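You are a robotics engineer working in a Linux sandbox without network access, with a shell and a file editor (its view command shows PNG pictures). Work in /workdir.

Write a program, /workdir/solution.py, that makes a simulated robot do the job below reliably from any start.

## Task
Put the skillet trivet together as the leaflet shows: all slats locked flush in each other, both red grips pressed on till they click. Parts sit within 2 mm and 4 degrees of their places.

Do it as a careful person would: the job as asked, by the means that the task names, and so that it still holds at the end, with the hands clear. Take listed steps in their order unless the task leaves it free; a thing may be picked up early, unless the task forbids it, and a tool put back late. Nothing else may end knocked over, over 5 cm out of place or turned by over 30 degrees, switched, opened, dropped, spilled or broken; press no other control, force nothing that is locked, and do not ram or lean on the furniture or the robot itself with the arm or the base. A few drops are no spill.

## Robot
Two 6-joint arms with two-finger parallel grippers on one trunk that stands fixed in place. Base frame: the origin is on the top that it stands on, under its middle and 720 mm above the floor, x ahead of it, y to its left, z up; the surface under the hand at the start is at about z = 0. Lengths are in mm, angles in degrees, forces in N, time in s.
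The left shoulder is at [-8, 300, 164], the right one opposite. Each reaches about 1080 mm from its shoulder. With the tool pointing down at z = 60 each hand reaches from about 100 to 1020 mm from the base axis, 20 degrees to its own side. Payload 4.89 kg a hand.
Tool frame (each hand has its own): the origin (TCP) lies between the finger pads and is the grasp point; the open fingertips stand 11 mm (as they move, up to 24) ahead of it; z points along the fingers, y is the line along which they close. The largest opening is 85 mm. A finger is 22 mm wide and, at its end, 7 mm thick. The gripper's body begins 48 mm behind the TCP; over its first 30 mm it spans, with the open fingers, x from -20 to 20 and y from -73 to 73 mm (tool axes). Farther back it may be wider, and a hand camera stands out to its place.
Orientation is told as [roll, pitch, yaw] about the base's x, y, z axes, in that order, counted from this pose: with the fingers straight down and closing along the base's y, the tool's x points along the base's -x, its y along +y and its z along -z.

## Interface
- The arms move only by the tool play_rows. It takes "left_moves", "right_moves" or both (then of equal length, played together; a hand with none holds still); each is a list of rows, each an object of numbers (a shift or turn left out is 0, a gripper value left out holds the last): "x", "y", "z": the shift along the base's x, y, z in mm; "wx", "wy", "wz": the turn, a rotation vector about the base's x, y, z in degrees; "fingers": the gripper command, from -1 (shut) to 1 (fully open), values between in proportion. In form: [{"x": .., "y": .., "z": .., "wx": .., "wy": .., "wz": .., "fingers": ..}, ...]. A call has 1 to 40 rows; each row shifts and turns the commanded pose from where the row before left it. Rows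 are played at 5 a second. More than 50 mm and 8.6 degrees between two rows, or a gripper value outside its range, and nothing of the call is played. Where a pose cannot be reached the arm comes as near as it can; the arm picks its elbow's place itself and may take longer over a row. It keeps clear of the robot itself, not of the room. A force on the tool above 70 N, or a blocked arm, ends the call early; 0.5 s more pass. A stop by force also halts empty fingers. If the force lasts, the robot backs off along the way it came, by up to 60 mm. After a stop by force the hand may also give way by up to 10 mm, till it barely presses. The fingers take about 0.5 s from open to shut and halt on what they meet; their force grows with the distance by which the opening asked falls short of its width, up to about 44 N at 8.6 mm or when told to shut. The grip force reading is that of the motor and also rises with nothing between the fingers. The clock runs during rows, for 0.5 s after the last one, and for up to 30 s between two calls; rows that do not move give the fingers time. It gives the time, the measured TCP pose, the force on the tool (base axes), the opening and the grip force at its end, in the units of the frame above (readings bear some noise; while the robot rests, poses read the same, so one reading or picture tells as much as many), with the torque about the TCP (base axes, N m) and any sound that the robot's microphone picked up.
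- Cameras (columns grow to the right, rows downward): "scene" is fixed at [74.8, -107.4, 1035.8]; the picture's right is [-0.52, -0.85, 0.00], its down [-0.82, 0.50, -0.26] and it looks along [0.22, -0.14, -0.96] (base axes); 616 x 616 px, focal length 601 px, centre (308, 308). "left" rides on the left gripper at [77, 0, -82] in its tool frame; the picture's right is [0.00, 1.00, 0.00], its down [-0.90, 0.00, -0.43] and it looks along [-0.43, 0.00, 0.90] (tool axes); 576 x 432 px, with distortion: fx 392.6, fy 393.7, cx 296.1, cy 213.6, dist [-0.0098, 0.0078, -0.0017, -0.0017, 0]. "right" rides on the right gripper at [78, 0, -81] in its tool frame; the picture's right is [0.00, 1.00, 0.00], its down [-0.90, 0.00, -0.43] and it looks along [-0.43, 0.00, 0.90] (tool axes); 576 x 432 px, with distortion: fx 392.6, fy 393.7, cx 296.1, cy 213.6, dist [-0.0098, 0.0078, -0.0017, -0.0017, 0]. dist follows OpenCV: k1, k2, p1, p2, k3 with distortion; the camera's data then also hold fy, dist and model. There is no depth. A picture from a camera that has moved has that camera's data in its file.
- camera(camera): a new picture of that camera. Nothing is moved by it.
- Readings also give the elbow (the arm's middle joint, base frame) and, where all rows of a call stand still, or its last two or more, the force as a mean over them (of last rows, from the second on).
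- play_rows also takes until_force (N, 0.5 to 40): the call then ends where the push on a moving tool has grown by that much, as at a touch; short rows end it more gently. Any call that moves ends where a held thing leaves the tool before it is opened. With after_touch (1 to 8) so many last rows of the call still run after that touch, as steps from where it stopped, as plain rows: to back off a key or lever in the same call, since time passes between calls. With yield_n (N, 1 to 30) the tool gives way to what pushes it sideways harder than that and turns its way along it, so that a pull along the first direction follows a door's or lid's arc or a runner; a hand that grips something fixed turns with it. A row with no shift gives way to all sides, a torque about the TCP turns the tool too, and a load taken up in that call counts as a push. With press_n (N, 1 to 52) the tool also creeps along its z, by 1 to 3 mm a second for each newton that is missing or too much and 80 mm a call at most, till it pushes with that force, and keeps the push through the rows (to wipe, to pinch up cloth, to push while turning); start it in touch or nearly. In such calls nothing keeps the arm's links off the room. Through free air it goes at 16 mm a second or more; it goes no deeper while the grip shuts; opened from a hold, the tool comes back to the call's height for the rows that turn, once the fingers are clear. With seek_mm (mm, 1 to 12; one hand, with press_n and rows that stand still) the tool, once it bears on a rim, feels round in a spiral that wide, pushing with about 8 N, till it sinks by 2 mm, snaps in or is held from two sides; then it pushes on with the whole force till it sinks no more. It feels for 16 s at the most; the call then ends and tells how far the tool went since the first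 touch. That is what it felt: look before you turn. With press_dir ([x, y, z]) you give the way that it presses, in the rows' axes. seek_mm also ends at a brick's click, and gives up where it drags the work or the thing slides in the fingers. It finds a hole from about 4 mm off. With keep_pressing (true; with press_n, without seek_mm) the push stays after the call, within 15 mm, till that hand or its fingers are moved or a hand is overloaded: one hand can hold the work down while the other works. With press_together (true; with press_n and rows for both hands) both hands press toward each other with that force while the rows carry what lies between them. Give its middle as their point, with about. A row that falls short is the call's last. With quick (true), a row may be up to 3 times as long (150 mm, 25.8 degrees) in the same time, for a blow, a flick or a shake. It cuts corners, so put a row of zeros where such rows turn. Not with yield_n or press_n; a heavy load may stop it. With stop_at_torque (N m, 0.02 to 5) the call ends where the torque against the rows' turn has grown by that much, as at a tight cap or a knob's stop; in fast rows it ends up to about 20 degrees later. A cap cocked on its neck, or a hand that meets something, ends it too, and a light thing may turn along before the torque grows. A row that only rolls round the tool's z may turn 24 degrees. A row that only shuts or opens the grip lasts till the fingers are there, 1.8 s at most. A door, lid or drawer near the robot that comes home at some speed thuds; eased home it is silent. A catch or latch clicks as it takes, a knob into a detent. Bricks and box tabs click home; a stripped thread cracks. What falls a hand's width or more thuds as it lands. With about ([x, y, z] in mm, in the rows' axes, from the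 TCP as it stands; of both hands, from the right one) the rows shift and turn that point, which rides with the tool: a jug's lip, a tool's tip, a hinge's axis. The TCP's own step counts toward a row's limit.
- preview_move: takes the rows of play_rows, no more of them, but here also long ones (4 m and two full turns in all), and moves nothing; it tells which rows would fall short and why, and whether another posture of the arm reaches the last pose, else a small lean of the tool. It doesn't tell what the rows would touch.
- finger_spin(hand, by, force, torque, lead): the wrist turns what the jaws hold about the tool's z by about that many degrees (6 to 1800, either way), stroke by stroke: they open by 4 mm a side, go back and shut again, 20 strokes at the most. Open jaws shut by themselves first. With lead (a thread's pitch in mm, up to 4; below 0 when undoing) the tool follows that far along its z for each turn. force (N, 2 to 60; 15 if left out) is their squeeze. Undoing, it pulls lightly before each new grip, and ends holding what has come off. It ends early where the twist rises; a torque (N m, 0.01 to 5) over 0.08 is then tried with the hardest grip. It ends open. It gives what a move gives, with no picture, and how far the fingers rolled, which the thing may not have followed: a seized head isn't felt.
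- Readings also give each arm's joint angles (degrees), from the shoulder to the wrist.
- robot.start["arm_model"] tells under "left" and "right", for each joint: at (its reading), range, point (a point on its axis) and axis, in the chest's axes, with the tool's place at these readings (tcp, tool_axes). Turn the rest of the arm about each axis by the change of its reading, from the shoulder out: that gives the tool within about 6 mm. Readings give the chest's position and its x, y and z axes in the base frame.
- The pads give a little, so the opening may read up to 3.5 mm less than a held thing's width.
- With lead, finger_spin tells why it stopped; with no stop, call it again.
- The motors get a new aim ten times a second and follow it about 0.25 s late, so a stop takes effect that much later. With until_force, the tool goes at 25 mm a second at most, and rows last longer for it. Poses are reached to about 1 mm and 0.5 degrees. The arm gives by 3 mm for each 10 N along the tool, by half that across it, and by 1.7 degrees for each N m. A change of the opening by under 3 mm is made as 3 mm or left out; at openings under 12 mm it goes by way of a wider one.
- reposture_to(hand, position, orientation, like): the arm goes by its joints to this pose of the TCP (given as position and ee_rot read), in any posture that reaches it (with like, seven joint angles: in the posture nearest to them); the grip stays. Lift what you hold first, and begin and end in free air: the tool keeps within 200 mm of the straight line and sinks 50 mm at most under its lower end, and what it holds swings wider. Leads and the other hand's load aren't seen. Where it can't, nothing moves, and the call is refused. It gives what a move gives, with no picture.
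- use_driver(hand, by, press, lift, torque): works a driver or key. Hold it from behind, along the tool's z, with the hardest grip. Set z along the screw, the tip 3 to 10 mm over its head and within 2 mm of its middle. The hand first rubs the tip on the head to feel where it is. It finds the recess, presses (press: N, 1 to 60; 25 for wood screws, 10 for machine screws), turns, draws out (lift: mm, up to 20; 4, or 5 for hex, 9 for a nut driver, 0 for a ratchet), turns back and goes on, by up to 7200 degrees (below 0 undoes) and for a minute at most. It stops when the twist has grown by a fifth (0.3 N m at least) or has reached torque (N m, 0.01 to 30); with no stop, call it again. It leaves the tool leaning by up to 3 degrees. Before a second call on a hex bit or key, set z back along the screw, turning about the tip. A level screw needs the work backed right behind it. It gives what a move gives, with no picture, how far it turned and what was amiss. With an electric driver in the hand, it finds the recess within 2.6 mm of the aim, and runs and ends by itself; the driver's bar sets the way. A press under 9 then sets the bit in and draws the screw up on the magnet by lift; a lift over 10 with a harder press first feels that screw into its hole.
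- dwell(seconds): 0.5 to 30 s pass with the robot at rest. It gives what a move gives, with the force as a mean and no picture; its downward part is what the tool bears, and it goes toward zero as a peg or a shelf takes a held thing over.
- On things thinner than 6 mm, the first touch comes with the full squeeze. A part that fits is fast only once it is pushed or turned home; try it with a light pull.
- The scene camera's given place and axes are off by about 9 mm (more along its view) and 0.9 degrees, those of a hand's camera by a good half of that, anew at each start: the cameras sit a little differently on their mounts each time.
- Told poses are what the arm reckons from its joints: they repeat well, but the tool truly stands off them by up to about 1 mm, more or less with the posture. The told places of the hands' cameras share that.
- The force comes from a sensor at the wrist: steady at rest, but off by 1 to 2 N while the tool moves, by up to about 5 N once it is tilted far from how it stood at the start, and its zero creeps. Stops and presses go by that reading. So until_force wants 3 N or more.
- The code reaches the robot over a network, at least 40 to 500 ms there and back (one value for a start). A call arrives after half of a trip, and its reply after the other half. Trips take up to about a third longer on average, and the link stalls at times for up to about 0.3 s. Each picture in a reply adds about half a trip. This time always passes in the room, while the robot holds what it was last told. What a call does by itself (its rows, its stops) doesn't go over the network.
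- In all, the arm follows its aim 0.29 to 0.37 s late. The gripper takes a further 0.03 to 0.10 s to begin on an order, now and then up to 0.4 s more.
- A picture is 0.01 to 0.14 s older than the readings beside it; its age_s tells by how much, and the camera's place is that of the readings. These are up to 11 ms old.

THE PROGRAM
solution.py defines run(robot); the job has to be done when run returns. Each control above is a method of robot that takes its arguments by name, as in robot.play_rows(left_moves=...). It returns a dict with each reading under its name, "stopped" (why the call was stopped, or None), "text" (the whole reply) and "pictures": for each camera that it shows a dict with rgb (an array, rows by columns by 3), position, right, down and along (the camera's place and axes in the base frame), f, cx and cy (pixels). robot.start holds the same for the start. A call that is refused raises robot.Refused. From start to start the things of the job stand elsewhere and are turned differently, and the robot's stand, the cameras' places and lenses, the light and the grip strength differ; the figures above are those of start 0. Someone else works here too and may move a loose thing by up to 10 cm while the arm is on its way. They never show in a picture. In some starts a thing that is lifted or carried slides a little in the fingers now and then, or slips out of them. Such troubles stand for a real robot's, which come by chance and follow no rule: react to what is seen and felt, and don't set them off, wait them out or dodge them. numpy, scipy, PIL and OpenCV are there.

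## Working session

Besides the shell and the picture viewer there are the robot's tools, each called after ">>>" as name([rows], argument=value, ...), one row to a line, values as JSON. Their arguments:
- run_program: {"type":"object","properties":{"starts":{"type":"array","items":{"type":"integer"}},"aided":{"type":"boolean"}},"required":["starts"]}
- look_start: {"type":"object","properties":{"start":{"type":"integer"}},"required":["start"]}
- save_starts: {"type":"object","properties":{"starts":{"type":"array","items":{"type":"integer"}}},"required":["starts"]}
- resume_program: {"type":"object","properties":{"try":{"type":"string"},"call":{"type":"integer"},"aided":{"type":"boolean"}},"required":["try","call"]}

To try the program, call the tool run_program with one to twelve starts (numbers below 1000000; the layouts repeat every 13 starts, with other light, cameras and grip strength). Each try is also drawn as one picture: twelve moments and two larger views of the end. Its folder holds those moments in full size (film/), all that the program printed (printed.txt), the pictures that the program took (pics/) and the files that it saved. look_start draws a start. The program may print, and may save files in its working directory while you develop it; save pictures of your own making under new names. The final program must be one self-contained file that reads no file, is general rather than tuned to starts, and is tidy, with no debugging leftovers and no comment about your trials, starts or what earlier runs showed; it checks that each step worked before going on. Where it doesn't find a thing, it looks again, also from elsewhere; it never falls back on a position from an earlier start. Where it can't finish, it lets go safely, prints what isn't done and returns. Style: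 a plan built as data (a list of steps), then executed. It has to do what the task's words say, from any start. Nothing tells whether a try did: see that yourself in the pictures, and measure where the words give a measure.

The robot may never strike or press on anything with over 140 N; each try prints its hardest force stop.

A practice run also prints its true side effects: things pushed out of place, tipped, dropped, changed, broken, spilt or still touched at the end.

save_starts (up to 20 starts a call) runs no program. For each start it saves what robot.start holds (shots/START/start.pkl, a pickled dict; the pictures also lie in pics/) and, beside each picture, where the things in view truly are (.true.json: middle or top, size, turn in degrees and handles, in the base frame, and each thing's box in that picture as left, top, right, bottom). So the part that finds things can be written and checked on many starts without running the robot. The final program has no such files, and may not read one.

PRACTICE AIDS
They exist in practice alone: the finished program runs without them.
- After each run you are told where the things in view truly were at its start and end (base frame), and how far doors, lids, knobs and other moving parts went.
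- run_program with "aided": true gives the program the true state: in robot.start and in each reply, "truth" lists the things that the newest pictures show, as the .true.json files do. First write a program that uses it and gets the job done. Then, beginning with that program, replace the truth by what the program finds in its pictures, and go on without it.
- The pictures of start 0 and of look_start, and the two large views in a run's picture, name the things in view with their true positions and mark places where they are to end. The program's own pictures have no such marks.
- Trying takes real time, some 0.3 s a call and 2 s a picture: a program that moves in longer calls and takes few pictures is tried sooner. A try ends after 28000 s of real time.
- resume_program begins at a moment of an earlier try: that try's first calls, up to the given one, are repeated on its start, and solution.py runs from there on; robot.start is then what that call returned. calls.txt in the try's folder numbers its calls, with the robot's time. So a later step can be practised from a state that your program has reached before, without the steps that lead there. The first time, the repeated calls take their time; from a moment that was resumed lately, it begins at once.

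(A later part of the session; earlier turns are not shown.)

```bash
cd /workdir && cat dev/src/50_view.py dev/src/60_fit.py dev/src/65_find.py
```

```text
# ---------------------------------------------------------------- pictures

def camera_pose(picture):
    pose = shift(*picture["position"])
    left, _, right = np.linalg.svd(np.c_[picture["right"], picture["down"], picture["along"]])
    pose[:3, :3] = left @ right
    return pose


def sample(image, pixels, outside=0.0):
    """The image's values at sub-pixel places (..., 2)."""
    values = ndimage.map_coordinates(image, [pixels[..., 1].ravel(), pixels[..., 0].ravel()], order=1, cval=outside)
    return values.reshape(pixels.shape[:-1])


class Shot:
    """What a hand's camera was pointed at: the picture, its told pose, and the robot's shape just then."""

    def __init__(self, arm, other, picture, tool=None):
        self.hand, self.picture = arm.hand, picture
        self.told = camera_pose(picture) if tool is None else tool @ arm.mount
        self.tool = self.told @ inverse(arm.mount)
        self.boxes = [place(self.tool, box) for box in finger_boxes(arm.gap)]
        centres, radii = arm.links(self.tool).spheres(("foot", "column", "shoulder", "upper", "elbow", "forearm"))
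        self.centres, self.radii = map(np.concatenate, zip((centres[0], radii), other.spheres()))


class View:
    """A shot through a corrected camera, with the channels in which the things stand out."""

    def __init__(self, shot, correction, margin):
        picture = shot.picture
        self.hand, self.told, self.tool = shot.hand, shot.told, shot.tool
        self.focal = np.array([picture["f"], picture.get("fy", picture["f"])])
        self.centre = np.array([picture["cx"], picture["cy"]])
        self.distortion = picture.get("dist", np.zeros(5))
        self.pose = self.told @ twist_pose(correction)
        self.eye = self.pose[:3, 3]
        self.rgb = np.asarray(picture["rgb"])
        self.mask_robot(shot.boxes, shot.centres, shot.radii, margin)

    def depth(self, points):
        return (points - self.eye) @ self.pose[:3, 2]

    def project(self, points):
        own = (points - self.eye) @ self.pose[:3, :3]
        flat = np.clip(own[..., :2] / np.maximum(own[..., 2:], 1e-3), -4, 4)
        x, y = flat[..., 0], flat[..., 1]
        k1, k2, p1, p2, k3 = self.distortion
        r2 = np.minimum(x * x + y * y, 2.0)
        radial = 1 + r2 * (k1 + r2 * (k2 + r2 * k3))
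        bent = np.stack([x * radial + 2 * p1 * x * y + p2 * (r2 + 2 * x * x),
                         y * radial + 2 * p2 * x * y + p1 * (r2 + 2 * y * y)], -1)
        return bent * self.focal + self.centre

    def paint(self, mask, corners, value):
        """Fills the outline of a convex body in mask."""
        if self.depth(corners).min() > 5:
            cv2.fillConvexPoly(mask, cv2.convexHull(self.project(corners).round().astype(np.int32)), value)

    def mask_robot(self, boxes, centres, radii, margin):
        """Leaves out the pixels that show the given boxes and spheres of the robot, and margin px more."""
        self.clear = np.ones(self.rgb.shape[:2], np.float32)
        for box in boxes:
            self.paint(self.clear, box, 0)
        around = np.radians(np.arange(0, 360, 30))[:, None, None]
        sight = centres - self.eye
        first = unit(np.cross(sight, self.pose[:3, 0]))
        rings = centres + 1.1 * radii[:, None] * (np.cos(around) * first + np.sin(around) * np.cross(unit(sight), first))
        ahead = (self.depth(rings).min(0) > 5) & (norm(sight) > 1.5 * radii)
        for outline in self.project(rings[:, ahead]).round().astype(np.int32).transpose(1, 0, 2):
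            cv2.fillConvexPoly(self.clear, outline.copy(), 0)
        self.clear = cv2.erode(self.clear, np.ones((2 * margin + 1, 2 * margin + 1), np.uint8))

    def develop(self, table_tint):
        """Works out the colour channels against the table's own blue, as it is seen here or was seen before."""
        self.table_tint = table_tint
        rgb = self.rgb.astype(np.float32)
        logs = np.log(cv2.GaussianBlur(rgb, (0, 0), 1.3) + 6)
        blue, green = logs[..., 2] - logs[..., 0], logs[..., 1] - logs[..., 0]
        lit = (self.clear > 0) & (logs[..., 1] > np.log(45))
        bluest = np.percentile(blue[lit], 90) if lit.any() else 0.0
        if self.table_tint is None or bluest > self.table_tint[0] - 0.12:
            table = lit & (np.abs(blue - bluest + 0.04) < 0.08)
            self.table_tint = (np.median(blue[table]), np.median(green[table])) if table.any() else (0.35, 0.2)
        self.warmth = self.table_tint[0] - blue
        self.yellow = green - self.table_tint[1] + 0.55 * self.warmth
        self.light = logs[..., 1]
        self.table = ((self.warmth < 0.2) & (self.light > np.log(30)) & (self.yellow < 0.15)
                      & (self.clear > 0)).astype(np.float32)
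        r, g, b = np.moveaxis(cv2.GaussianBlur(rgb, (0, 0), 0.7), -1, 0)
        self.channels = [r - b * np.exp(-self.table_tint[0]), -b, r - g * np.exp(0.35 - self.table_tint[1]), b]

    def shows(self, points):
        return sample(self.clear, self.project(points)) > 0.99

    def from_above(self, images, height, step=2.0, radius=430.0):
        """The images as a map of the level plane at height, and the place of the map's first cell."""
        lean = self.pose[:2, 2] / max(-self.pose[2, 2], 0.5)
        radius = min(radius, 1.1 * (self.eye[2] - height) + 60)
        origin = self.eye[:2] + 0.8 * lean * (self.eye[2] - height) - radius
        cells = np.arange(0, 2 * radius, step)
        points = np.stack(np.meshgrid(origin[0] + cells, origin[1] + cells, [height], indexing="ij"), -1)[:, :, 0]
        pixels = self.project(points).astype(np.float32)
        return [cv2.remap(image, pixels, None, cv2.INTER_LINEAR) for image in images], origin
# ---------------------------------------------------------------- fitting a thing's edges to a picture

PROFILE_STEP = 0.5      # px
FAINTEST_EDGE = 0.05    # relative fall of a channel for each px
IN_PLANE = [0, 1, 5]


class Probe:
    """A thing's edges that a view shows, and how their pixels move with the thing's pose."""

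    def __init__(self, view, thing, others):
        edges = thing.edges(view.eye)
        self.whole = edges
        keep = view.shows(edges.points + 1.5 * edges.outward) & view.shows(edges.points - 1.5 * edges.outward)
        for other in others:
            keep &= ~other.hides(view.eye, edges.points + 1.5 * edges.outward)
        if thing.kind == PLATE:
            for block in thing.blocks():
                outside = edges.points + 1.5 * edges.outward
                keep &= ~block.hides(view.eye, outside) | (block.distance(edges.points) < 0.1)
        self.view, self.edges = view, edges.only(keep)
        points = self.edges.points
        self.pixels = view.project(points)
        slopes = np.stack([view.project(points + 0.1 * axis) - self.pixels for axis in np.eye(3)], -1) / 0.1
        tangents = unit(dot(slopes, self.edges.tangents[:, None]))
        normals = np.c_[tangents[:, 1], -tangents[:, 0]]
        self.normals = normals * np.sign(dot(normals, dot(slopes, self.edges.outward[:, None])))[:, None]
        gain = np.einsum("ni,nij->nj", self.normals, slopes) @ thing.pose[:3, :3]
        self.scale = norm(gain)
        self.slack = self.edges.slack * self.scale
        self.jacobian = np.c_[gain, np.radians(np.cross(place(inverse(thing.pose), points), gain))]

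    def profiles(self, width):
        """Offsets in px along each edge's normal, and how steeply the picture falls there."""
        steps = int(width / PROFILE_STEP) + 8
        offsets = np.arange(-steps, steps + 1) * PROFILE_STEP
        pixels = self.pixels[:, None] + offsets[:, None] * self.normals[:, None]
        values = np.zeros(pixels.shape[:2], np.float32)
        for channel in np.unique(self.edges.channel):
            rows = self.edges.channel == channel
            values[rows] = sample(self.view.channels[channel], pixels[rows])
        fall = -ndimage.gaussian_filter1d(values, 1.6, axis=1, order=1) / PROFILE_STEP
        fall *= ndimage.minimum_filter1d(sample(self.view.clear, pixels), 9, axis=1) > 0.99
        level = ndimage.maximum_filter1d(np.abs(values), 13, axis=1) + 15
        return offsets, fall, level * np.where(self.edges.channel == TOOTH, 0.4, 1.0)[:, None]

    def residuals(self, window):
        """How many px outside its expected place each edge is found, and whether it is found."""
        window = window + 0.6 * self.slack
        offsets, fall, level = self.profiles(2.5 * window.max())
        peak = (fall[:, 1:-1] >= fall[:, :-2]) & (fall[:, 1:-1] > fall[:, 2:])
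        peak &= fall[:, 1:-1] > FAINTEST_EDGE * level[:, 1:-1]
        appeal = peak * fall[:, 1:-1] * np.exp(-0.5 * (offsets[1:-1] / window[:, None]) ** 2)
        rows, best = np.arange(len(fall)), appeal.argmax(1) + 1
        before, at, after = (fall[rows, best + k] for k in (-1, 0, 1))
        found = offsets[best] + PROFILE_STEP * 0.5 * (before - after) / np.minimum(before - 2 * at + after, -1e-6)
        return found, (appeal.max(1) > 0) & (np.abs(found) < 2.5 * window)


@dataclass
class Fit:
    """A thing where a picture shows it, and how well the picture bears that out."""
    thing: Thing
    in_view: float = 0.0        # share of its edges that the picture could show
    support: float = 0.0        # share of these that are there
    ends_found: int = 0
    ends_missing: int = 0
    evidence: float = 0.0       # edges that are there, less those that aren't
    rows: np.ndarray = None     # whitened equations: rows @ twist = misfit
    misfit: np.ndarray = None
    spread: np.ndarray = None   # standard error of the twist

    @property
    def good(self):
        return self.support > 0.6 and self.in_view > 0.15 and not self.ends_missing


def search(view, thing, reach, others):
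    """Moves the thing within reach (along, across, up, yaw) to where its edges match best, coarse to fine."""
    reach = np.array(reach, float)
    for _ in range(3):
        probe = Probe(view, thing, others)
        if len(probe.pixels) < 8:
            break
        sight = place(inverse(thing.pose), view.eye) - place(inverse(thing.pose), probe.edges.points).mean(0)
        moves = np.eye(6)[[0, 1, 2, 5]]
        moves[2, :2] = sight[:2] / max(sight[2], 0.5 * norm(sight))
        jacobian = probe.jacobian @ moves.T
        sweep = np.abs(jacobian).max(0) * reach
        counts = np.clip(np.rint(sweep), [1, 1, 0, 1], [7, 7, 2, 5]).astype(int)
        coarseness = (sweep / np.maximum(counts, 1)).max()
        offsets, fall, level = probe.profiles(sweep.sum())
        strength = np.clip(fall / level - 0.02, 0, 0.16)
        strength = ndimage.maximum_filter1d(strength, 1 + 2 * int(0.8 * coarseness), axis=1)
        strength = ndimage.gaussian_filter1d(strength, 0.5 + 0.5 * coarseness, axis=1)
        grid = np.stack(np.meshgrid(*(np.arange(-n, n + 1) / max(n, 1) for n in counts)), -1).reshape(-1, 4)
        columns = np.rint(((grid * reach) @ jacobian.T - offsets[0]) / PROFILE_STEP).astype(int)
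        score = strength[np.arange(len(strength)), columns] @ (np.sqrt(probe.edges.weight) / (1 + probe.edges.slack))
        best = grid[np.argmax(score * (1 - 0.01 * dot(grid, grid)))]
        thing = thing.at(thing.pose @ twist_pose(best * reach @ moves))
        reach *= np.minimum(1.3 / np.maximum(counts, 1), 1)
        if coarseness < 1.5:
            break
    return thing


def fit(view, thing, spread, others=(), reach=None):
    """Fits the thing to the view; spread is the standard error of its given pose, as a twist."""
    spread = np.array(spread, float)
    given = thing.pose
    others = [block for other in others for block in other.blocks()]
    thing = search(view, thing, 2.5 * spread[[0, 1, 2, 5]] if reach is None else reach, others)
    for window in (2.5, 2.0, 1.5, 1.5):
        probe = Probe(view, thing, others)
        if len(probe.pixels) < 8:
            return Fit(thing)
        offsets, found = probe.residuals(window)
        noise = 0.35 + 0.08 * probe.scale + probe.slack
        weight = np.sqrt(found * probe.edges.weight / (1 + (offsets / (0.5 * window + noise)) ** 4)) / noise
        rows, misfit = probe.jacobian * weight[:, None], offsets * weight
        covariance = np.linalg.inv(rows.T @ rows + np.diag(spread ** -2))
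        step = covariance @ (rows.T @ misfit + pose_twist(inverse(thing.pose) @ given) / spread ** 2)
        thing = thing.at(thing.pose @ twist_pose(step))
    there = found & (np.abs(offsets - probe.jacobian @ step) < 1.2 + 0.4 * probe.scale + 1.5 * probe.slack)
    weight, end = probe.edges.weight, probe.edges.end
    shown = [way for way in (-1, 1) if weight[end == way].sum() > 0.4 * probe.whole.weight[probe.whole.end == way].sum()]
    ends_found = sum(np.average(there[end == way], weights=weight[end == way]) > 0.45 for way in shown)
    basis, triangle = np.linalg.qr(rows)
    return Fit(thing, len(weight) / len(probe.whole.weight), np.average(there, weights=np.sqrt(weight)), ends_found,
               len(shown) - ends_found, np.sqrt(weight) @ (there - 0.6),
               triangle, basis.T @ misfit - triangle @ step, np.sqrt(np.diag(covariance)))
# ---------------------------------------------------------------- finding things in a picture

MAP_STEP = 2.0      # mm for each cell of a picture's map


@dataclass
class Streak:
    """A thin, warm-coloured stretch in a picture: perhaps a part, or some of one."""
    start: np.ndarray
    stop: np.ndarray

    @property
    def length(self):
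        return norm(self.stop - self.start)

    def points(self, across=0.0):
        aside = np.cross(UP, unit(self.stop - self.start))
        return np.linspace(self.start, self.stop, 12) + across * aside

    def guessed_whole(self, view):
        """Points along all that the streak may be, where the view cuts it off."""
        way, spare = unit(self.stop - self.start), np.clip(LONG_PALE.size[0] - self.length, 15, 120)
        return np.linspace(*(end + out * (15 if view.shows((end + 12 * out)[None])[0] else spare)
                             for end, out in ((self.start, -way), (self.stop, way))), 12)


def colour_at(view, points):
    """The colour class of the part that these points lie on, or None."""
    pixels = view.project(points[view.shows(points)])
    if len(pixels) < 2 or np.median(sample(view.warmth, pixels)) < 0.3:
        return None
    yellow = np.median(sample(view.yellow, pixels))
    return "red" if yellow < -0.13 else "dark" if yellow < 0.068 else "pale"


def colour_of(view, thing):
    along = np.linspace(-25, 25, 7) if thing.kind == GRIP else np.mean(teeth(thing.kind), axis=1)
    return colour_at(view, place(thing.pose, np.c_[along, 0 * along, 0 * along + thing.half[2]]))


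def looks_right(view, thing):
    """Whether the thing's top has its colour, and is toothed just where it should be."""
    if colour_of(view, thing) != thing.kind.colour:
        return False
    if thing.kind == GRIP or thing.roll == ON_SIDE:
        return True
    along = np.arange(6 - thing.half[0], thing.half[0] - 6)
    top = place(thing.pose, np.c_[along, 0 * along, 0 * along + thing.half[2]])
    shade = np.log(sample(view.channels[TOOTH], view.project(top)) + 6)
    ripple = (shade - ndimage.gaussian_filter1d(shade, 10, mode="nearest")) * np.exp(2j * np.pi * along / PITCH)
    ripple = abs(ripple[view.shows(top)].mean())
    return ripple > 0.012 if notches_up(thing.kind, thing.roll) else ripple < 0.025


def longest_run(points):
    """The best straight, unbroken band among points (n, 2): its two ends, and the points that are left."""
    angles = np.radians(np.arange(0, 180, 1.5))
    offsets = (points - points.mean(0)) @ np.array([-np.sin(angles), np.cos(angles)])
    bins = np.rint((offsets - offsets.min()) / MAP_STEP).astype(int)
    counts = np.array([np.bincount(column, minlength=bins.max() + 1) for column in bins.T], float)
    counts = ndimage.gaussian_filter1d(counts, 3.0, axis=1, mode="constant")
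    angle, offset = np.unravel_index(counts.argmax(), counts.shape)
    aside = np.abs(bins[:, angle] - offset) * MAP_STEP
    along = points @ [np.cos(angles[angle]), np.sin(angles[angle])]
    order = np.sort(along[aside < 9])
    run = max(np.split(order, np.flatnonzero(np.diff(order) > 15) + 1), key=len)
    taken = (aside < 17) & (along >= run[0] - 3) & (along <= run[-1] + 3)
    middle = points[taken].mean(0)
    way = np.linalg.svd(points[taken] - middle, full_matrices=False)[2][0]
    extent = (points[taken] - middle) @ way
    return middle + way * extent.min(), middle + way * extent.max(), points[~taken]


def find_streaks(view, height, known):
    """The streaks at about that height which the known things don't account for."""
    free = view.clear.copy()
    for thing in known:
        for block in thing.blocks():
            view.paint(free, block.corners(2.0), 0)
    free *= view.channels[WARM] > 18
    (warmth, free), origin = view.from_above([view.warmth * view.clear, free], height, MAP_STEP)
    thin = cv2.morphologyEx(warmth, cv2.MORPH_TOPHAT, cv2.getStructuringElement(cv2.MORPH_ELLIPSE, (23, 23)))
    mask = ndimage.binary_opening((thin > 0.2) & (warmth > 0.35) & (free > 0.5), np.ones((3, 3)))
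    labels, count = ndimage.label(mask)
    streaks = []
    for label in range(1, count + 1):
        points = origin + MAP_STEP * np.argwhere(labels == label)
        for _ in range(6):
            if len(points) < 40:
                break
            start, stop, points = longest_run(points)
            streaks.append(Streak(np.r_[start, height], np.r_[stop, height]))
    return [streak for streak in streaks if streak.length > 28]


def on_table(view, streak):
    """Whether the table shows beside the streak."""
    beside = [np.max([sample(view.table, view.project(streak.points(way * across))) for across in (12, 18, 24, 32)],
                     axis=0).mean() for way in (-1, 1)]
    return max(beside) > 0.5


def identify(view, streak, others, spread, floor=0.0):
    """The best fit of a part that lies on floor along the streak, or None. One end may be hidden if it is long."""
    way = unit(streak.stop - streak.start)
    shown = view.shows(np.array([streak.start - 7 * way, streak.stop + 7 * way]))
    if shown.sum() < (1 if streak.length > SHORT_PALE.size[0] + 28 else 2):
        return None
    yaw = np.degrees(np.arctan2(way[1], way[0]))
    fits = []
    for roll, flip in ((UPRIGHT, 0), (ON_SIDE, 0), (ON_SIDE, 180), (UPSIDE_DOWN, 0)):
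        for kind in PART_KINDS:
            excess = streak.length - kind.size[0]
            if not (-22 if shown.all() else -40) < excess < (40 if shown.all() else 15) or (kind == GRIP and roll):
                continue
            half = half_size(kind, roll)
            middle = (streak.start + streak.stop) / 2 + (int(shown[1]) - int(shown[0])) * excess / 2 * way
            middle += (view.eye - middle) * (floor + 2 * half[2] - middle[2]) / (view.eye[2] - middle[2])
            thing = Thing(kind, level_pose(*middle[:2], floor + half[2], yaw + flip), roll)
            if (colour_of(view, thing) == "red") != (kind == GRIP):
                continue
            result = fit(view, thing, np.r_[8, 8, spread, 4], others,
                         reach=(8 + abs(excess) / 2, 12, 2.5 * spread[0], 300 / kind.size[0] + 1))
            if (result.good and result.in_view > 0.6 and result.ends_found >= shown.sum()
                    and result.support > (0.8 if roll else 0.7) and looks_right(view, result.thing)):
                fits.append(result)
        if roll == UPRIGHT and any(result.support > 0.8 for result in fits):
            break
    return max(fits, key=lambda result: result.evidence, default=None)


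def find_plate(view, plate, others, spread):
    """Looks for the plate's round rim anywhere in the view, then for its tabs."""
    (table, clear), origin = view.from_above([view.table, view.clear], PLATE_TOP, MAP_STEP)
    slope = np.stack(np.gradient(cv2.GaussianBlur(table, (0, 0), 2.5)), -1)
    border = (table > 0.5) & ~ndimage.binary_erosion(table > 0.5) & ndimage.binary_erosion(clear > 0.5, iterations=5)
    radius = PLATE_RADIUS / MAP_STEP
    pad = int(radius) + 1
    centres = np.rint(np.argwhere(border) - radius * unit(slope[border])).astype(int) + pad
    votes = np.zeros(np.add(table.shape, 2 * pad), np.float32)
    np.add.at(votes, tuple(centres.T), 1)
    votes = cv2.GaussianBlur(votes, (0, 0), 2.5)
    middle = origin + MAP_STEP * (np.array(np.unravel_index(votes.argmax(), votes.shape)) - pad)

    angles = np.radians(np.arange(360))
    ring = np.stack([np.c_[middle + r * np.c_[np.cos(angles), np.sin(angles)], 0 * angles + PLATE_TOP]
                     for r in (140, 146, 152)])
    covered = (view.shows(ring) * (1 - 2 * sample(view.table, view.project(ring)))).mean(0)
    tabs = ndimage.uniform_filter1d(covered, 37, mode="wrap").reshape(2, 180).sum(0)
    yaw = heading(plate.pose) + wrapped(tabs.argmax() - heading(plate.pose), 180)
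    result = fit(view, plate.at(level_pose(*middle, PLATE_TOP / 2, yaw)), np.r_[6, 6, spread, 5], others,
                 reach=(8, 8, 2.5 * spread[0], 7))
    dark = np.median(sample(view.table, view.project(result.thing.top()))) < 0.5
    return result if result.good and result.in_view > 0.35 and result.ends_found and dark else None
```

```bash
cd /workdir && cat dev/src/70_track.py dev/src/80_scene.py dev/src/82_survey.py
```

```text
# ---------------------------------------------------------------- where things are, and how the cameras sit

HANDS = ("left", "right")
MOUNT_SPREAD = np.array([6.0, 6.0, 8.0, 0.9, 0.9, 0.9])       # of a camera on its mount
POSTURE_SPREAD = np.array([0.35, 0.35, 0.35, 0.06, 0.06, 0.06])   # of the hand, anew in each posture
MODEL_SPREAD = np.array([0.15, 0.15, 0.3, 0.05, 0.05, 0.06])      # of a fit beyond its own noise
ANYWHERE = (100.0, 100.0, 30.0)
SURPRISE = 45.0


class Tracker:
    """A Kalman filter over both cameras' mounts, the error of the newest view, and (x, y, yaw) of each thing."""

    VIEW = slice(12, 18)

    def __init__(self):
        self.state = np.zeros(18)
        self.covariance = np.diag(np.r_[MOUNT_SPREAD, MOUNT_SPREAD, POSTURE_SPREAD] ** 2)
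        self.cells = {}

    @staticmethod
    def mount(hand):
        return slice(6 * HANDS.index(hand), 6 * HANDS.index(hand) + 6)

    def correction(self, hand):
        return self.state[self.mount(hand)].copy()

    def mount_spread(self, hand):
        return np.sqrt(np.diag(self.covariance)[self.mount(hand)])

    def forget(self, cells, spread):
        self.covariance[cells, :] = 0
        self.covariance[:, cells] = 0
        self.covariance[cells, cells] = np.diag(np.square(spread))

    def new_view(self):
        self.state[self.VIEW] = 0
        self.forget(self.VIEW, POSTURE_SPREAD)

    def put(self, thing, spread=ANYWHERE):
        """Starts the thing's track anew from its present pose."""
        if thing not in self.cells:
            self.cells[thing] = slice(len(self.state), len(self.state) + 3)
            self.state, self.covariance = np.pad(self.state, (0, 3)), np.pad(self.covariance, (0, 3))
        self.state[self.cells[thing]] = *thing.middle[:2], heading(thing.pose)
        self.forget(self.cells[thing], spread)

    def drop(self, thing):
        self.cells.pop(thing, None)

    @staticmethod
    def pose_for(thing, cells):
        x, y, yaw = cells
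        return level_pose(x, y, thing.middle[2], yaw - heading(thing.pose)) @ shift(*-thing.middle) @ thing.pose

    def expected(self, view, thing, seen_pose):
        """The twist from seen_pose to where the view should show the thing, and its slopes by the state."""
        flip = turn("z", 180 if abs(wrapped(heading(seen_pose) - heading(thing.pose))) > 90 else 0)
        front = inverse(seen_pose) @ view.pose
        mount, cells = self.mount(view.hand), self.cells[thing]

        def twist(values):
            camera = view.told @ twist_pose(values[:6])
            return pose_twist(front @ inverse(camera) @ self.pose_for(thing, values[6:]) @ flip)

        values = np.r_[self.state[mount] + self.state[self.VIEW], self.state[cells]]
        now = twist(values)
        local = np.array([twist(values + 0.01 * axis) - now for axis in np.eye(9)]).T / 0.01
        slopes = np.zeros((6, len(self.state)))
        slopes[:, mount], slopes[:, self.VIEW], slopes[:, cells] = local[:, :6], local[:, :6], local[:, 6:]
        return now, slopes

    def predict(self, view, thing):
        """The thing as the view should show it, and the standard error of that."""
        twist, slopes = self.expected(view, thing, thing.pose)
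        spread = np.sqrt(np.diag(slopes @ self.covariance @ slopes.T) + MODEL_SPREAD ** 2)
        return thing.at(thing.pose @ twist_pose(twist)), spread

    def innovation(self, view, thing, result):
        twist, slopes = self.expected(view, thing, result.thing.pose)
        rows, model = result.rows @ slopes, result.rows * MODEL_SPREAD
        return result.misfit - result.rows @ twist, rows, rows @ self.covariance @ rows.T + model @ model.T + np.eye(6)

    def surprise(self, view, thing, result):
        misfit, _, covariance = self.innovation(view, thing, result)
        return misfit @ np.linalg.solve(covariance, misfit)

    def update(self, view, thing, result):
        """Takes a fit in; a thing that isn't where it should be counts as moved."""
        if self.surprise(view, thing, result) > SURPRISE:
            self.put(thing)
            if self.surprise(view, thing, result) > SURPRISE:
                return
        misfit, rows, covariance = self.innovation(view, thing, result)
        gain = np.linalg.solve(covariance, rows @ self.covariance).T
        self.state += gain @ misfit
        self.covariance -= gain @ covariance @ gain.T
        self.covariance = (self.covariance + self.covariance.T) / 2
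        for other, cells in self.cells.items():
            other.pose = self.pose_for(other, self.state[cells])
# ---------------------------------------------------------------- what the pictures have shown

RESTING = (0.6, 0.5, 0.3)       # spread of z, roll and pitch of a thing that lies flat, seen by a known camera


def levelled(thing):
    """The thing's pose as it lies flat on the table."""
    return level_pose(*thing.middle[:2], thing.half[2], heading(thing.pose))


@dataclass
class Hint:
    """What may be a part, and is worth a better look."""
    seen: np.ndarray
    guessed: np.ndarray
    weight: float = 1.0


class Scene:
    """The plate and the loose parts, kept up to date picture by picture."""

    def __init__(self, arms, room):
        self.arms, self.room = arms, room
        self.tracker = Tracker()
        self.plate = Thing(PLATE, shift(z=PLATE_TOP / 2))
        self.parts = []
        self.tints = dict.fromkeys(HANDS)
        self.hints = []             # of the newest picture

    @property
    def plate_known(self):
        return self.plate in self.tracker.cells

    @property
    def things(self):
        return [self.plate] * self.plate_known + self.parts

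    def loose(self, kind):
        return [part for part in self.parts if part.kind == kind]

    def add(self, part, spread=ANYWHERE):
        self.parts.append(part)
        self.tracker.put(part, spread)

    def remove(self, thing):
        self.tracker.drop(thing)
        self.parts = [part for part in self.parts if part is not thing]

    def shoot(self, arm, tool=None):
        """Takes a picture; given a tool pose, only imagines one from there."""
        other = self.arms[1 - self.arms.index(arm)]
        return Shot(arm, other, arm.picture() if tool is None else arm.readings["pictures"][arm.hand], tool)

    def view(self, shot):
        margin = 4 + int(4 * self.tracker.mount_spread(shot.hand)[:2].max())
        return View(shot, self.tracker.correction(shot.hand), margin)

    def develop(self, shot):
        view = self.view(shot)
        view.develop(self.tints[shot.hand])
        self.tints[shot.hand] = view.table_tint
        self.tracker.new_view()
        return view

    def seen(self, view, thing):
        """The thing's pose as this view has it."""
        return self.tracker.predict(view, thing)[0].pose

    def follow(self, view, thing, extra=()):
        """Looks for the thing where it should be, and forgets it if the table shows there instead."""
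        expected, spread = self.tracker.predict(view, thing)
        others = [other for other in [*self.things, *extra] if other is not thing]
        result = fit(view, expected, spread + (0.5, 0.5, 0.2, 0.1, 0.1, 0.3), others,
                     reach=np.minimum(2.5 * spread[[0, 1, 2, 5]] + (3, 3, 0.5, 1.5), (30, 30, 20, 12)))
        if result.good and (thing.kind == PLATE or colour_of(view, result.thing) == thing.kind.colour):
            self.tracker.update(view, thing, result)
            return result
        top = expected.top()
        top = top[view.shows(top)]
        if len(top) > 4 and sample(view.table, view.project(top)).mean() > (0.1 if thing.kind == PLATE else 0.3):
            self.remove(thing)
        return None

    def watch_plate(self, view, extra=()):
        """Measures the plate, wherever in the view it lies."""
        result = self.follow(view, self.plate, extra) if self.plate_known else None
        if result is None and (not self.plate_known or view.shows(self.plate.top()).mean() > 0.3):
            doubt = self.tracker.mount_spread(view.hand)
            spread = np.add(RESTING, (doubt[:3].max(), doubt[3:].max(), doubt[3:].max()))
            result = find_plate(view, self.plate, [*self.parts, *extra], spread)
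            if result is not None:
                self.plate.pose = levelled(result.thing)
                self.tracker.put(self.plate)
                self.tracker.update(view, self.plate, result)
        return result

    def watch_parts(self, view, extra=()):
        """Measures the known parts and takes new ones in; returns the fits of those that the view shows."""
        fits = {part: self.follow(view, part, extra) for part in list(self.parts) if view.shows(part.top()).any()}
        fits = {part: result for part, result in fits.items() if result is not None}
        self.hints = []
        for streak in find_streaks(view, 16.0, [self.plate] * self.plate_known + [*fits, *extra]):
            if not on_table(view, streak):
                continue
            squarely = unit(view.eye - streak.points())[:, 2].min() > 0.76
            result = identify(view, streak, [*fits, *extra], RESTING) if squarely else None
            if result is None:
                self.hints.append(Hint(streak.points(), streak.guessed_whole(view)))
            elif not any(part.overlaps(result.thing) for part in fits):
                part = result.thing.at(levelled(result.thing))
                for stale in [other for other in self.parts if other.overlaps(part)]:
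                    self.remove(stale)
                self.add(part)
                self.tracker.update(view, part, result)
                fits[part] = result
        return fits

    def watch(self, view, extra=()):
        """The fits of all things that the view shows."""
        result = self.watch_plate(view, extra)
        return {**({self.plate: result} if result else {}), **self.watch_parts(view, extra)}
# ---------------------------------------------------------------- looking round

WORK_RADIUS = 470.0     # the kit is laid out within this of its plate


class Survey:
    """Chooses where to look from, and looks."""

    def __init__(self, arms, planner, scene):
        self.arms, self.planner, self.scene, self.room = arms, planner, scene, scene.room
        self.random = np.random.default_rng(1)
        self.shots = []

    def viewpoints(self, arm, aims, heights):
        """Free tool poses whose camera points at the aims, each at some turn, lean and height."""
        count = len(aims)
        angles = np.c_[np.zeros(count), self.random.choice([0, 0, 12, 24], count), self.random.uniform(-180, 180, count)]
        tools = tool_poses(np.c_[np.zeros((count, 2)), self.random.choice(heights, count)], angles)
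        cameras = tools @ arm.mount
        sight = cameras[:, :3, 2] + 0.15 * cameras[:, :3, 1]
        hits = cameras[:, :3, 3] - sight * (cameras[:, 2, 3] / sight[:, 2])[:, None]
        tools[:, :2, 3] = aims[:, :2] - hits[:, :2]
        return tools[self.planner.clearance(arm, tools, arm.gap, arm.load) > 0]

    @staticmethod
    def quality(view, points):
        """How well a view shows each of the points, from 0 to 1."""
        return view.shows(points) * np.clip((unit(view.eye - points)[:, 2] - 0.72) / 0.12, 0, 1)

    def go_and_shoot(self, arms, aims, heights, worth):
        """Takes a picture from the viewpoint whose view has the most worth for the effort."""
        choices = []
        for arm in arms:
            tools = self.viewpoints(arm, aims, heights)[:120]
            for tool, rows in zip(tools, effort(arm, arm.tool, tools)[0] if len(tools) else []):
                choices.append((worth(self.scene.view(self.scene.shoot(arm, tool))) / (1 + rows / 70), arm, tool))
        for _, arm, tool in sorted(choices, key=lambda choice: -choice[0])[:40:2]:
            if self.planner.travel(arm, tool):
                self.shots.append(self.scene.shoot(arm))
                return self.shots[-1]
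        raise Trouble("no viewpoint can be reached")

    def scatter(self, points, spread, weights=None, count=400):
        picks = self.random.choice(len(points), count, p=None if weights is None else weights / weights.sum())
        return points[picks] + self.random.normal(0, spread, (count, 3)) * (1, 1, 0)

    def open_hints(self, hints):
        """The earlier hints and the newest picture's, each once, without those that a known part explains."""
        hints = list(hints)
        for hint in self.scene.hints:
            same = next((k for k, old in enumerate(hints) if np.median(cdist(hint.seen, old.guessed).min(1)) < 16), None)
            if same is None:
                hints.append(hint)
            elif np.ptp(hint.seen, axis=0).sum() > np.ptp(hints[same].seen, axis=0).sum():
                hints[same] = replace(hint, weight=hints[same].weight)
        return [hint for hint in hints if all(np.median(part.distance(hint.seen)) > 10 for part in self.scene.parts)]

    def explore(self, centre, reach, take, done, looks):
        """Goes through the kept shots, then looks where hints lie or nothing was seen yet round centre, till done."""
        points = self.room.ground[::3, ::3].reshape(-1, 3)
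        points = points[(norm(points - centre * (1, 1, 0)) < 1.5 * reach) & (points[:, 0] > -80)]
        wanted = np.exp(-(norm(points - centre * (1, 1, 0)) / reach) ** 4)
        hints = []

        def worth(view):
            return wanted @ self.quality(view, points) + sum(
                100 * hint.weight * self.quality(view, hint.guessed).mean() ** 4 for hint in hints)

        def note(view, fading):
            wanted[:] *= 1 - 0.9 * self.quality(view, points)
            hints[:] = self.open_hints(hints)
            for hint in hints:
                hint.weight *= 1 - 0.8 * self.quality(view, hint.guessed).mean() ** fading

        for shot in list(self.shots):
            note(take(shot), 8)
        for _ in range(looks):
            if done():
                break
            aims = [self.scatter(points, 50, wanted + 1e-3, 250)]
            aims += [self.scatter(hint.guessed[5:7], 70, count=int(60 * hint.weight) + 1) for hint in hints]
            aims = self.random.permutation(np.concatenate(aims))
            note(take(self.go_and_shoot(self.arms, aims, (SAFE_HEIGHT, SAFE_HEIGHT, 260), worth)), 1)
        return done()

    def take_plate(self, shot):
        view = self.scene.develop(shot)
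        self.room.see_table(view)
        self.scene.hints = []
        self.scene.watch_plate(view)
        return view

    def take_all(self, shot):
        view = self.scene.develop(shot)
        self.room.see_table(view)
        self.room.carve(view, [thing for thing, result in self.scene.watch(view).items() if result.support > 0.85])
        return view

    def find_plate(self):
        """Lifts both hands over all that stands on the table, and looks for the plate."""
        for arm in self.arms:
            arm.rise(SAFE_HEIGHT)
        self.shots = [self.scene.shoot(arm) for arm in self.arms]
        between = np.mean([arm.tool[:3, 3] for arm in self.arms], axis=0) * (0.65, 1, 0)
        if not self.explore(between, 330, self.take_plate, lambda: self.scene.plate_known, 14):
            raise Trouble("the plate is nowhere to be seen")

    def calibrate(self, arm):
        """Looks at the plate from all round, till it is known how the camera sits on the hand."""
        headings = []

        def worth(view):
            rim = self.scene.plate.edges(view.eye).points
            novelty = min([abs(wrapped(heading(view.tool) - earlier)) for earlier in headings] + [120])
            return (view.shows(rim).mean() + self.quality(view, rim).mean()) ** 2 * (15 + novelty)

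        for _ in range(7):
            aims = self.scatter(self.scene.plate.middle[None], 45)
            view = self.scene.develop(self.go_and_shoot([arm], aims, (SAFE_HEIGHT, 250, 190), worth))
            self.room.see_table(view)
            if self.scene.watch_plate(view):
                headings.append(heading(view.tool))
            if len(headings) >= 3 and self.scene.tracker.mount_spread(arm.hand)[:3].max() < 1.5:
                return
        raise Trouble(f"the {arm.hand} camera doesn't show the plate well enough")

    def look_aside(self, arm):
        """Looks at the table on the arm's own side, to learn how much room the walls leave it."""
        points = self.room.ground[::3, ::3].reshape(-1, 3)
        points = points[(norm(points - arm.shoulder) < 620) & (points[:, 0] > -60)]
        for _ in range(2):
            points = points[self.room.inside(points) < -20]
            if len(points) < 30:
                break
            view = self.scene.develop(self.go_and_shoot(
                [arm], self.scatter(points, 150), (SAFE_HEIGHT,),
                lambda view: self.room.in_sight(view, view.clear, points).sum()))
            self.room.see_table(view)
            points = points[~self.room.in_sight(view, view.clear, points)]

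    def look_past_plate(self):
        """Looks back at the plate from far beyond it, to learn how much room the things behind it leave."""
        target = self.scene.plate.middle + (330, 0, 0)
        behind = target + np.array([(x, y, 0) for x in (-190, -150) for y in range(-200, 201, 50)])
        self.go_and_shoot(self.arms, self.scatter(behind.mean(0)[None], 50), (SAFE_HEIGHT,),
                          lambda view: view.shows(behind).mean() * np.exp(-(norm((view.eye - target)[:2]) / 130) ** 2))

    def lacking(self, slots):
        return [kind for kind in PART_KINDS if len(self.scene.loose(kind)) < sum(slot.kind == kind for slot in slots)]

    def find_parts(self):
        self.explore(self.scene.plate.middle, WORK_RADIUS, self.take_all, lambda: not self.lacking(SLOTS), 16)

    def search(self, last_place, found):
        """Looks for a lost thing, first near its last place and then all round the plate."""
        self.shots = []
        return any(self.explore(centre, reach, self.take_all, found, looks)
                   for centre, reach, looks in ((last_place, 170, 4), (self.scene.plate.middle, WORK_RADIUS, 14)))

    def inspect(self, arms, points, heights):
        """A view that shows the points well."""
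        return self.scene.develop(self.go_and_shoot(
            arms, self.scatter(points.mean(0)[None], 35, count=200), heights,
            lambda view: (view.shows(points).mean() + self.quality(view, points).mean()) ** 3))
```

```bash
cd /workdir && cat dev/src/85_handling.py dev/src/90_job.py dev/src/99_run.py
```

```text
# ---------------------------------------------------------------- choosing an arm and a hold

CARRY_HEIGHT = CLUTTER + 8.0        # of a carried part's underside
FITTING_DEPTH = {"pale": 13.0, "dark": 7.5, "red": 12.0}    # how far down a part the fingers may go to seat it
FLIPS = np.array([np.eye(4), turn("z", 180)])


def hold_on(part, offset, lean, depth, gap):
    """The tool's pose in the part's frame, with the lowest corner of the fingertips that far under its top."""
    pose, tip = turn("y", lean) @ FINGERS_DOWN, finger_reach(gap)
    lowest = place(pose, np.array([[-11, 0, tip], [11, 0, tip]]))[:, 2].min()
    return shift(offset - place(pose, (tip - 4) * UP)[0], 0, part.half[2] - depth - lowest) @ pose


def lowest_tip(tool, gap):
    return place(tool, finger_boxes(gap)[0])[:, 2].min()


def lifted(tools, part):
    """The tool poses that carry the part, given those that hold it where it is."""
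    return shift(z=CARRY_HEIGHT - part.corners()[:, 2].min()) @ tools


@dataclass
class Handling:
    """One way to take a part and to put it somewhere."""
    cost: float
    arm: Arm
    part: Thing
    grasp: np.ndarray       # the tool's pose in the part's frame
    opening: int
    target: Thing


class Chooser:
    """Weighs the ways in which the arms could move a part."""

    def __init__(self, arms, planner, scene):
        self.arms, self.planner, self.scene = arms, planner, scene
        self.random = np.random.default_rng(2)

    @staticmethod
    def holds(arm, part, fitting):
        """Holds with their costs. For fitting, the camera has to look down on the part's end."""
        half = part.half[0]
        if fitting:
            offsets = [x for x in np.arange(-2, 3) * (20 if part.kind == GRIP else PITCH) if abs(x) < half - 5]
            leans, depth = (0, 10, -10, 20, -20), FITTING_DEPTH[part.kind.colour]
        else:
            offsets = np.linspace(14 - half, half - 14, 7)
            leans, depth = (0, 15, -15, 30, -30, 45, -45), 2 * part.half[2] - 4.5
        offsets, leans = np.array(list(product(offsets, leans))).T
        holds = np.array([hold_on(part, *pair, depth, 2 * part.half[1]) for pair in zip(offsets, leans)])
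        end = np.array([-half, 0, part.half[2]])
        cameras = holds @ arm.mount
        sight = place_each(inverse(cameras), end[None])[:, 0]
        costs = 0.3 * np.abs(leans) + 0.04 * np.abs(offsets) + 0.08 * np.abs(cameras[:, 0, 3] - end[0])
        shown = (np.abs(sight[:, 1]) < 0.49 * sight[:, 2]) & (offsets + half > 30)
        return holds[shown | (not fitting)], (costs + 15 * (offsets + half < 30))[shown | (not fitting)]

    def tightness(self, arm, tools, part, gap):
        """What it costs to be near the limits at these poses and over them."""
        margin = np.minimum(self.planner.clearance(arm, tools, gap, dipping=True),
                            self.planner.clearance(arm, lifted(tools, part), gap, dipping=True))
        return np.where(margin > 0, 0.4 * np.maximum(18 - margin, 0), np.inf)

    def finger_room(self, tools, part, gap):
        """The gap between the open fingers and the parts beside the one to be taken."""
        corners = np.concatenate(finger_boxes(gap)[:4])
        points = place_each(tools, np.r_[corners, corners * (0, 1, 1)])
        others = [block for thing in self.scene.things if thing is not part for block in thing.blocks()]
        return np.min([np.full(len(tools), 10.0)] + [other.distance(points).min(1) for other in others
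                                                    if norm(other.middle - part.middle) < 260], axis=0)

    def ways(self, part, target, fitting):
        """All ways to take the part and put it at target, the best first."""
        ways = []
        width = round(2 * part.half[1])
        for arm in self.arms:
            holds, costs = self.holds(arm, part, fitting)
            grasps = (FLIPS[:, None] @ holds).reshape(-1, 4, 4)
            takes, puts = part.pose @ grasps, target.pose @ grasps
            rooms = np.array([self.finger_room(takes, part, width + play) for play in (14, 9)])
            narrow = rooms[0] < 3
            room = np.where(narrow, rooms[1], rooms[0])
            take = (self.tightness(arm, takes, part, width + 14) + 0.1 * effort(arm, arm.tool, takes)[0] + 4 * narrow
                    + np.where(room > 0.5, 3 * np.maximum(4 - room, 0), np.inf))
            put, carry = self.tightness(arm, puts, target, width + 14), 0.15 * effort(arm, takes, puts)
            for a, k in product(range(2), range(len(holds))):
                first, lasts = a * len(holds) + k, [k, len(holds) + k]
                cost = costs[k] + take[first] + (put[lasts] + carry[first, lasts]).min()
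                if np.isfinite(cost):
                    ways.append(Handling(cost, arm, part, grasps[first], width + (9 if narrow[first] else 14), target))
        return sorted(ways, key=lambda way: way.cost)

    def puts(self, arm, target):
        """The tool poses that would put the held part at target, the best first."""
        tools = target.pose @ FLIPS @ inverse(arm.load.pose)
        costs = self.tightness(arm, tools, target, arm.gap + 14) + 0.15 * effort(arm, arm.tool, tools)[0]
        return [tools[k] for k in costs.argsort() if np.isfinite(costs[k])]

    def free_spots(self, part, near):
        """The part at places on the bare table that leave room for the fingers, the nearest first."""
        middles = self.scene.plate.middle[:2] + self.random.uniform(-WORK_RADIUS, WORK_RADIUS, (2500, 2))
        patch = np.array(list(product(np.linspace(-12 - part.half[0], part.half[0] + 12, 17), (-28, -14, 0, 14, 28), [0])))
        for x, y in middles[norm(middles - near[:2]).argsort()]:
            spot = part.at(level_pose(x, y, part.half[2], self.random.uniform(-180, 180)))
            points = place(spot.pose, patch)
            if self.scene.room.bare(points) and all(
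                    thing.distance(points).min() > 6 for thing in self.scene.things if thing is not part):
                yield spot

    def staging(self, part, target):
        """Ways to move the part to a spot from which it can be fitted at target."""
        ways = []
        for spot in islice(self.free_spots(part, (part.middle + target.middle) / 2), 120):
            there = self.ways(part, spot, fitting=False)[:1]
            onward = there and self.ways(spot, target, fitting=True)[:1]
            if onward:
                ways.append(replace(there[0], cost=there[0].cost + onward[0].cost))
            if len(ways) == 6:
                break
        return sorted(ways, key=lambda way: way.cost)
# ---------------------------------------------------------------- doing the steps

IN_HAND = np.array([6.0, 1.0, 1.5, 0.6, 2.0, 0.7])      # spread of a part's pose in the fingers
NUDGE = (1.5, 1.5, 0.7)                                 # by how much fitting a part may shift the plate


class Job:
    """The robot's skills for this job. Each raises Trouble where it didn't work, and can then be begun again."""

    def __init__(self, robot):
        readings = dict(robot.start)
        self.arms = [Arm(robot, hand, readings) for hand in HANDS]
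        room = Room(self.arms)
        self.planner, self.scene = Planner(self.arms, room), Scene(self.arms, room)
        self.survey = Survey(self.arms, self.planner, self.scene)
        self.chooser = Chooser(self.arms, self.planner, self.scene)
        self.plate = self.scene.plate
        self.last_place = None      # of the part that was handled last

    def look(self, arm):
        view = self.scene.develop(self.scene.shoot(arm))
        return view, self.scene.watch(view, arm.held(view.tool))

    def need_plate(self):
        if not self.scene.plate_known and not self.survey.search(self.plate.middle, lambda: self.scene.plate_known):
            raise Trouble("the plate is nowhere to be seen")

    def pick(self, ways):
        """Takes a part up in the first of these ways that has a free route, and returns that way."""
        for way in ways[:6]:
            way.arm.grip(way.opening)
            take = way.part.pose @ way.grasp
            if self.planner.travel(way.arm, lifted(take, way.part), then=[take]):
                break
        else:
            raise Trouble("no arm has a free way to the part")
        arm, part = way.arm, way.part
        self.last_place = part.middle
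        view, fits = self.look(arm)
        if part not in fits:
            self.scene.remove(part)
            raise Trouble(f"the {part.kind.name} isn't where it lay")
        part = part.at(levelled(part.at(self.scene.seen(view, part))))
        take = part.pose @ way.grasp
        arm.settle(lifted(take, part), within=1.2)
        self.scene.remove(way.part)
        if arm.lower(take[2, 3], force=8, step=5):
            raise Trouble(f"the fingers met something beside the {part.kind.name}")
        arm.grip(0)
        if abs(arm.gap - 2 * part.half[1]) > 2.5:
            raise Trouble(f"the fingers didn't get hold of the {part.kind.name}")
        arm.load = part.at(inverse(way.grasp))
        arm.rise(lifted(take, part)[2, 3])
        return way

    def carry(self, arm, target):
        """Brings the held part over target, and tells whether that could be done."""
        return any(self.planner.travel(arm, lifted(put, target), then=[put]) for put in self.chooser.puts(arm, target))

    def put_at(self, arm, pose):
        """The tool pose, near the present one, that would put the held part at pose."""
        tools = pose @ FLIPS @ inverse(arm.load.pose)
        return max(tools, key=lambda tool: tool[:3, 1] @ arm.tool[:3, 1])

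    def release(self, arm, play):
        part, = arm.held(arm.tool)
        arm.load = None
        arm.grip(2 * part.half[1] + play)
        arm.rise(arm.tool[2, 3] + CARRY_HEIGHT + 2 - lowest_tip(arm.tool, arm.gap))
        return part

    def set_down(self, arm, spots):
        """Puts the held part on the first of these free spots that the arm can get to."""
        spot = next((spot for spot in spots if self.carry(arm, spot)), None)
        if spot is None:
            raise Trouble("there is no free spot to put the part down")
        arm.lower(self.put_at(arm, spot.pose)[2, 3] - 1.5, force=6)
        part = self.release(arm, 14)
        self.last_place = part.middle
        self.scene.add(part.at(levelled(part)), (3, 3, 2))

    def fetch(self, slot):
        """Gets a part for the slot into a hand that can fit it, by way of a free spot if need be."""
        for _ in range(3):
            if not self.scene.loose(slot.kind) and not self.survey.search(
                    self.plate.middle if self.last_place is None else self.last_place,
                    lambda: self.scene.loose(slot.kind)):
                raise Trouble(f"no {slot.kind.name} is to be seen")
            target, parts = self.plate.seated(slot), self.scene.loose(slot.kind)
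            ways = [way for part in parts for way in self.chooser.ways(part, target, fitting=True)[:3]]
            if ways:
                return self.pick(sorted(ways, key=lambda way: way.cost)).arm
            ways = next(filter(None, (self.chooser.staging(part, target) for part in parts)), None)
            if ways is None:
                raise Trouble(f"no arm can bring a {slot.kind.name} to its place")
            way = self.pick(ways)
            self.set_down(way.arm, [way.target] + [other.target for other in ways if other is not way])
        raise Trouble(f"the {slot.kind.name} doesn't get within reach")

    def measure_load(self, arm, view):
        held, = arm.held(view.tool)
        result = fit(view, held, IN_HAND, reach=(22, 2.5, 3, 1.5))
        if not result.good:
            raise Trouble(f"the {held.kind.name} doesn't sit well in the fingers")
        arm.load = held.at(inverse(view.tool) @ result.thing.pose)

    def aim(self, arm, slot):
        """Lines the held part up over its slot by sight, and returns the tool pose that seats it."""
        for _ in range(4):
            view = self.scene.develop(self.scene.shoot(arm))
            self.measure_load(arm, view)
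            if self.scene.watch_plate(view, arm.held(view.tool)) is None:
                if arm.tool[2, 3] > 120:
                    self.scene.remove(self.plate)
                if not self.scene.plate_known:
                    raise Trouble("the plate isn't where it lay")
                if not self.planner.travel(arm, shift(z=70) @ arm.tool):
                    raise Trouble("the plate can't be seen from over its slot")
                continue
            target = Thing(slot.kind, self.scene.seen(view, self.plate) @ slot_pose(slot))
            put = self.put_at(arm, target.pose)
            error = pose_twist(inverse(lifted(put, target)) @ arm.tool)
            if norm((lifted(put, target) - arm.tool)[:2, 3]) < 5 and norm(error[3:]) < 3:
                arm.settle(lifted(put, target))
                return put
            if not self.carry(arm, target):
                raise Trouble("the slot is out of this arm's reach")
        raise Trouble(f"the {slot.kind.name} doesn't line up with its slot")

    def insert(self, arm, slot):
        """Lowers the held part into its slot as far as the fingers can follow, and lets go."""
        put = self.aim(arm, slot)
        depth = put[2, 3] + (max(CLUTTER + 1 - lowest_tip(put, arm.gap), 0) if slot.kind.colour == "dark" else -1.5)
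        arm.snapped = False
        arm.lower(depth, force=12)
        self.scene.tracker.put(self.plate, NUDGE)
        if arm.tool[2, 3] - depth > (5.5 if slot.kind == GRIP else 3.5):
            raise Trouble(f"the {slot.kind.name} didn't go into its slot")
        self.release(arm, 10)
        self.plate.filled.append(slot)

    def press(self, arm, slot):
        """Presses a part home with shut fingers, and tells by how much it still stands proud."""
        part = self.plate.seated(slot)
        arm.grip(0)
        along = place(inverse(part.pose), arm.tool[:3, 3] + finger_reach(0) * arm.tool[:3, 2])[0]
        spots = np.array([shift(*(-share * along * part.pose[:3, 0])) @ arm.tool for share in (1, 0.5, 0)])
        spots[:, 2, 3] += part.corners()[:, 2].max() - lowest_tip(arm.tool, 0)
        free = self.planner.clearance(arm, spots, 0, dipping=True) > -3
        spot = spots[np.append(free[:-1], True).argmax()]
        arm.move(shift(z=CARRY_HEIGHT + 2 - part.corners()[:, 2].max()) @ spot)
        for force in (20, 40) if slot.kind == GRIP else (15,):
            arm.lower(spot[2, 3] - 20, force, step=2)
            if arm.snapped:
                break
        proud = arm.tool[2, 3] - spot[2, 3]
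        arm.rise(arm.tool[2, 3] + 14)
        self.scene.tracker.put(self.plate, NUDGE)
        return proud

    def check(self, arm, slot):
        """Whether a picture shows the part in its slot."""
        points = np.r_[self.plate.seated(slot).top(), place(self.plate.pose, rim_edges().points[::6])]
        view = self.survey.inspect([arm], points, (180, 230))
        fits = self.scene.watch(view)
        part = Thing(slot.kind, self.scene.seen(view, self.plate) @ slot_pose(slot))
        result = fit(view, part, (1.5, 1.0, 0.4, 0.3, 0.3, 0.7))
        return result, pose_twist(inverse(part.pose) @ result.thing.pose)

    def seat(self, slot):
        """Gets a part into the slot and makes sure that it is home."""
        self.need_plate()
        arm = next((arm for arm in self.arms if arm.load is not None), None) or self.fetch(slot)
        if not self.carry(arm, self.plate.seated(slot)):
            self.set_down(arm, islice(self.chooser.free_spots(arm.load, arm.tool[:3, 3]), 40))
            raise Trouble("the slot is out of this arm's reach")
        self.insert(arm, slot)
        self.press(arm, slot)
        self.check(arm, slot)

    def recover(self):
        """Gets both hands up out of any contact, and notes a part that is no longer held."""
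        for arm in self.arms:
            if arm.load is not None and arm.gap < 2 * arm.load.half[1] - 4:
                self.last_place, arm.load = arm.tool[:3, 3], None
            if arm.load is None and arm.gap > 3 and lowest_tip(arm.tool, arm.gap) < CLUTTER:
                arm.grip(arm.gap + 6)
            lowest = min([lowest_tip(arm.tool, arm.gap)] + [part.corners()[:, 2].min() for part in arm.held(arm.tool)])
            arm.rise(arm.tool[2, 3] + CARRY_HEIGHT + 1 - lowest)
# ---------------------------------------------------------------- the plan

@dataclass
class Step:
    name: str
    action: object
    arguments: tuple = ()
    tries: int = 3


def make_plan(job):
    return [Step("find the plate", job.survey.find_plate),
            *(Step(f"look at the room on the {arm.hand}", job.survey.look_aside, (arm,)) for arm in job.arms),
            *(Step(f"calibrate the {arm.hand} camera", job.survey.calibrate, (arm,)) for arm in job.arms),
            Step("look behind the plate", job.survey.look_past_plate),
            Step("find the parts", job.survey.find_parts),
            *(Step(f"seat part {number}, a {slot.kind.name}", job.seat, (slot,), 8)
              for number, slot in enumerate(SLOTS, 1))]


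def attempt(job, step, refused):
    """Does the step, beginning again after any trouble, and tells whether it worked."""
    for tried in range(step.tries):
        try:
            if tried:
                job.recover()
            step.action(*step.arguments)
            return True
        except (Trouble, refused) as trouble:
            print(f"{step.name}: {trouble}")
    return False


def run(robot):
    job = Job(robot)
    plan = make_plan(job)
    for done, step in enumerate(plan):
        if not attempt(job, step, robot.Refused):
            print("Not done:", "; ".join(left.name for left in plan[done:]))
            return
    print("The trivet is put together.")
```

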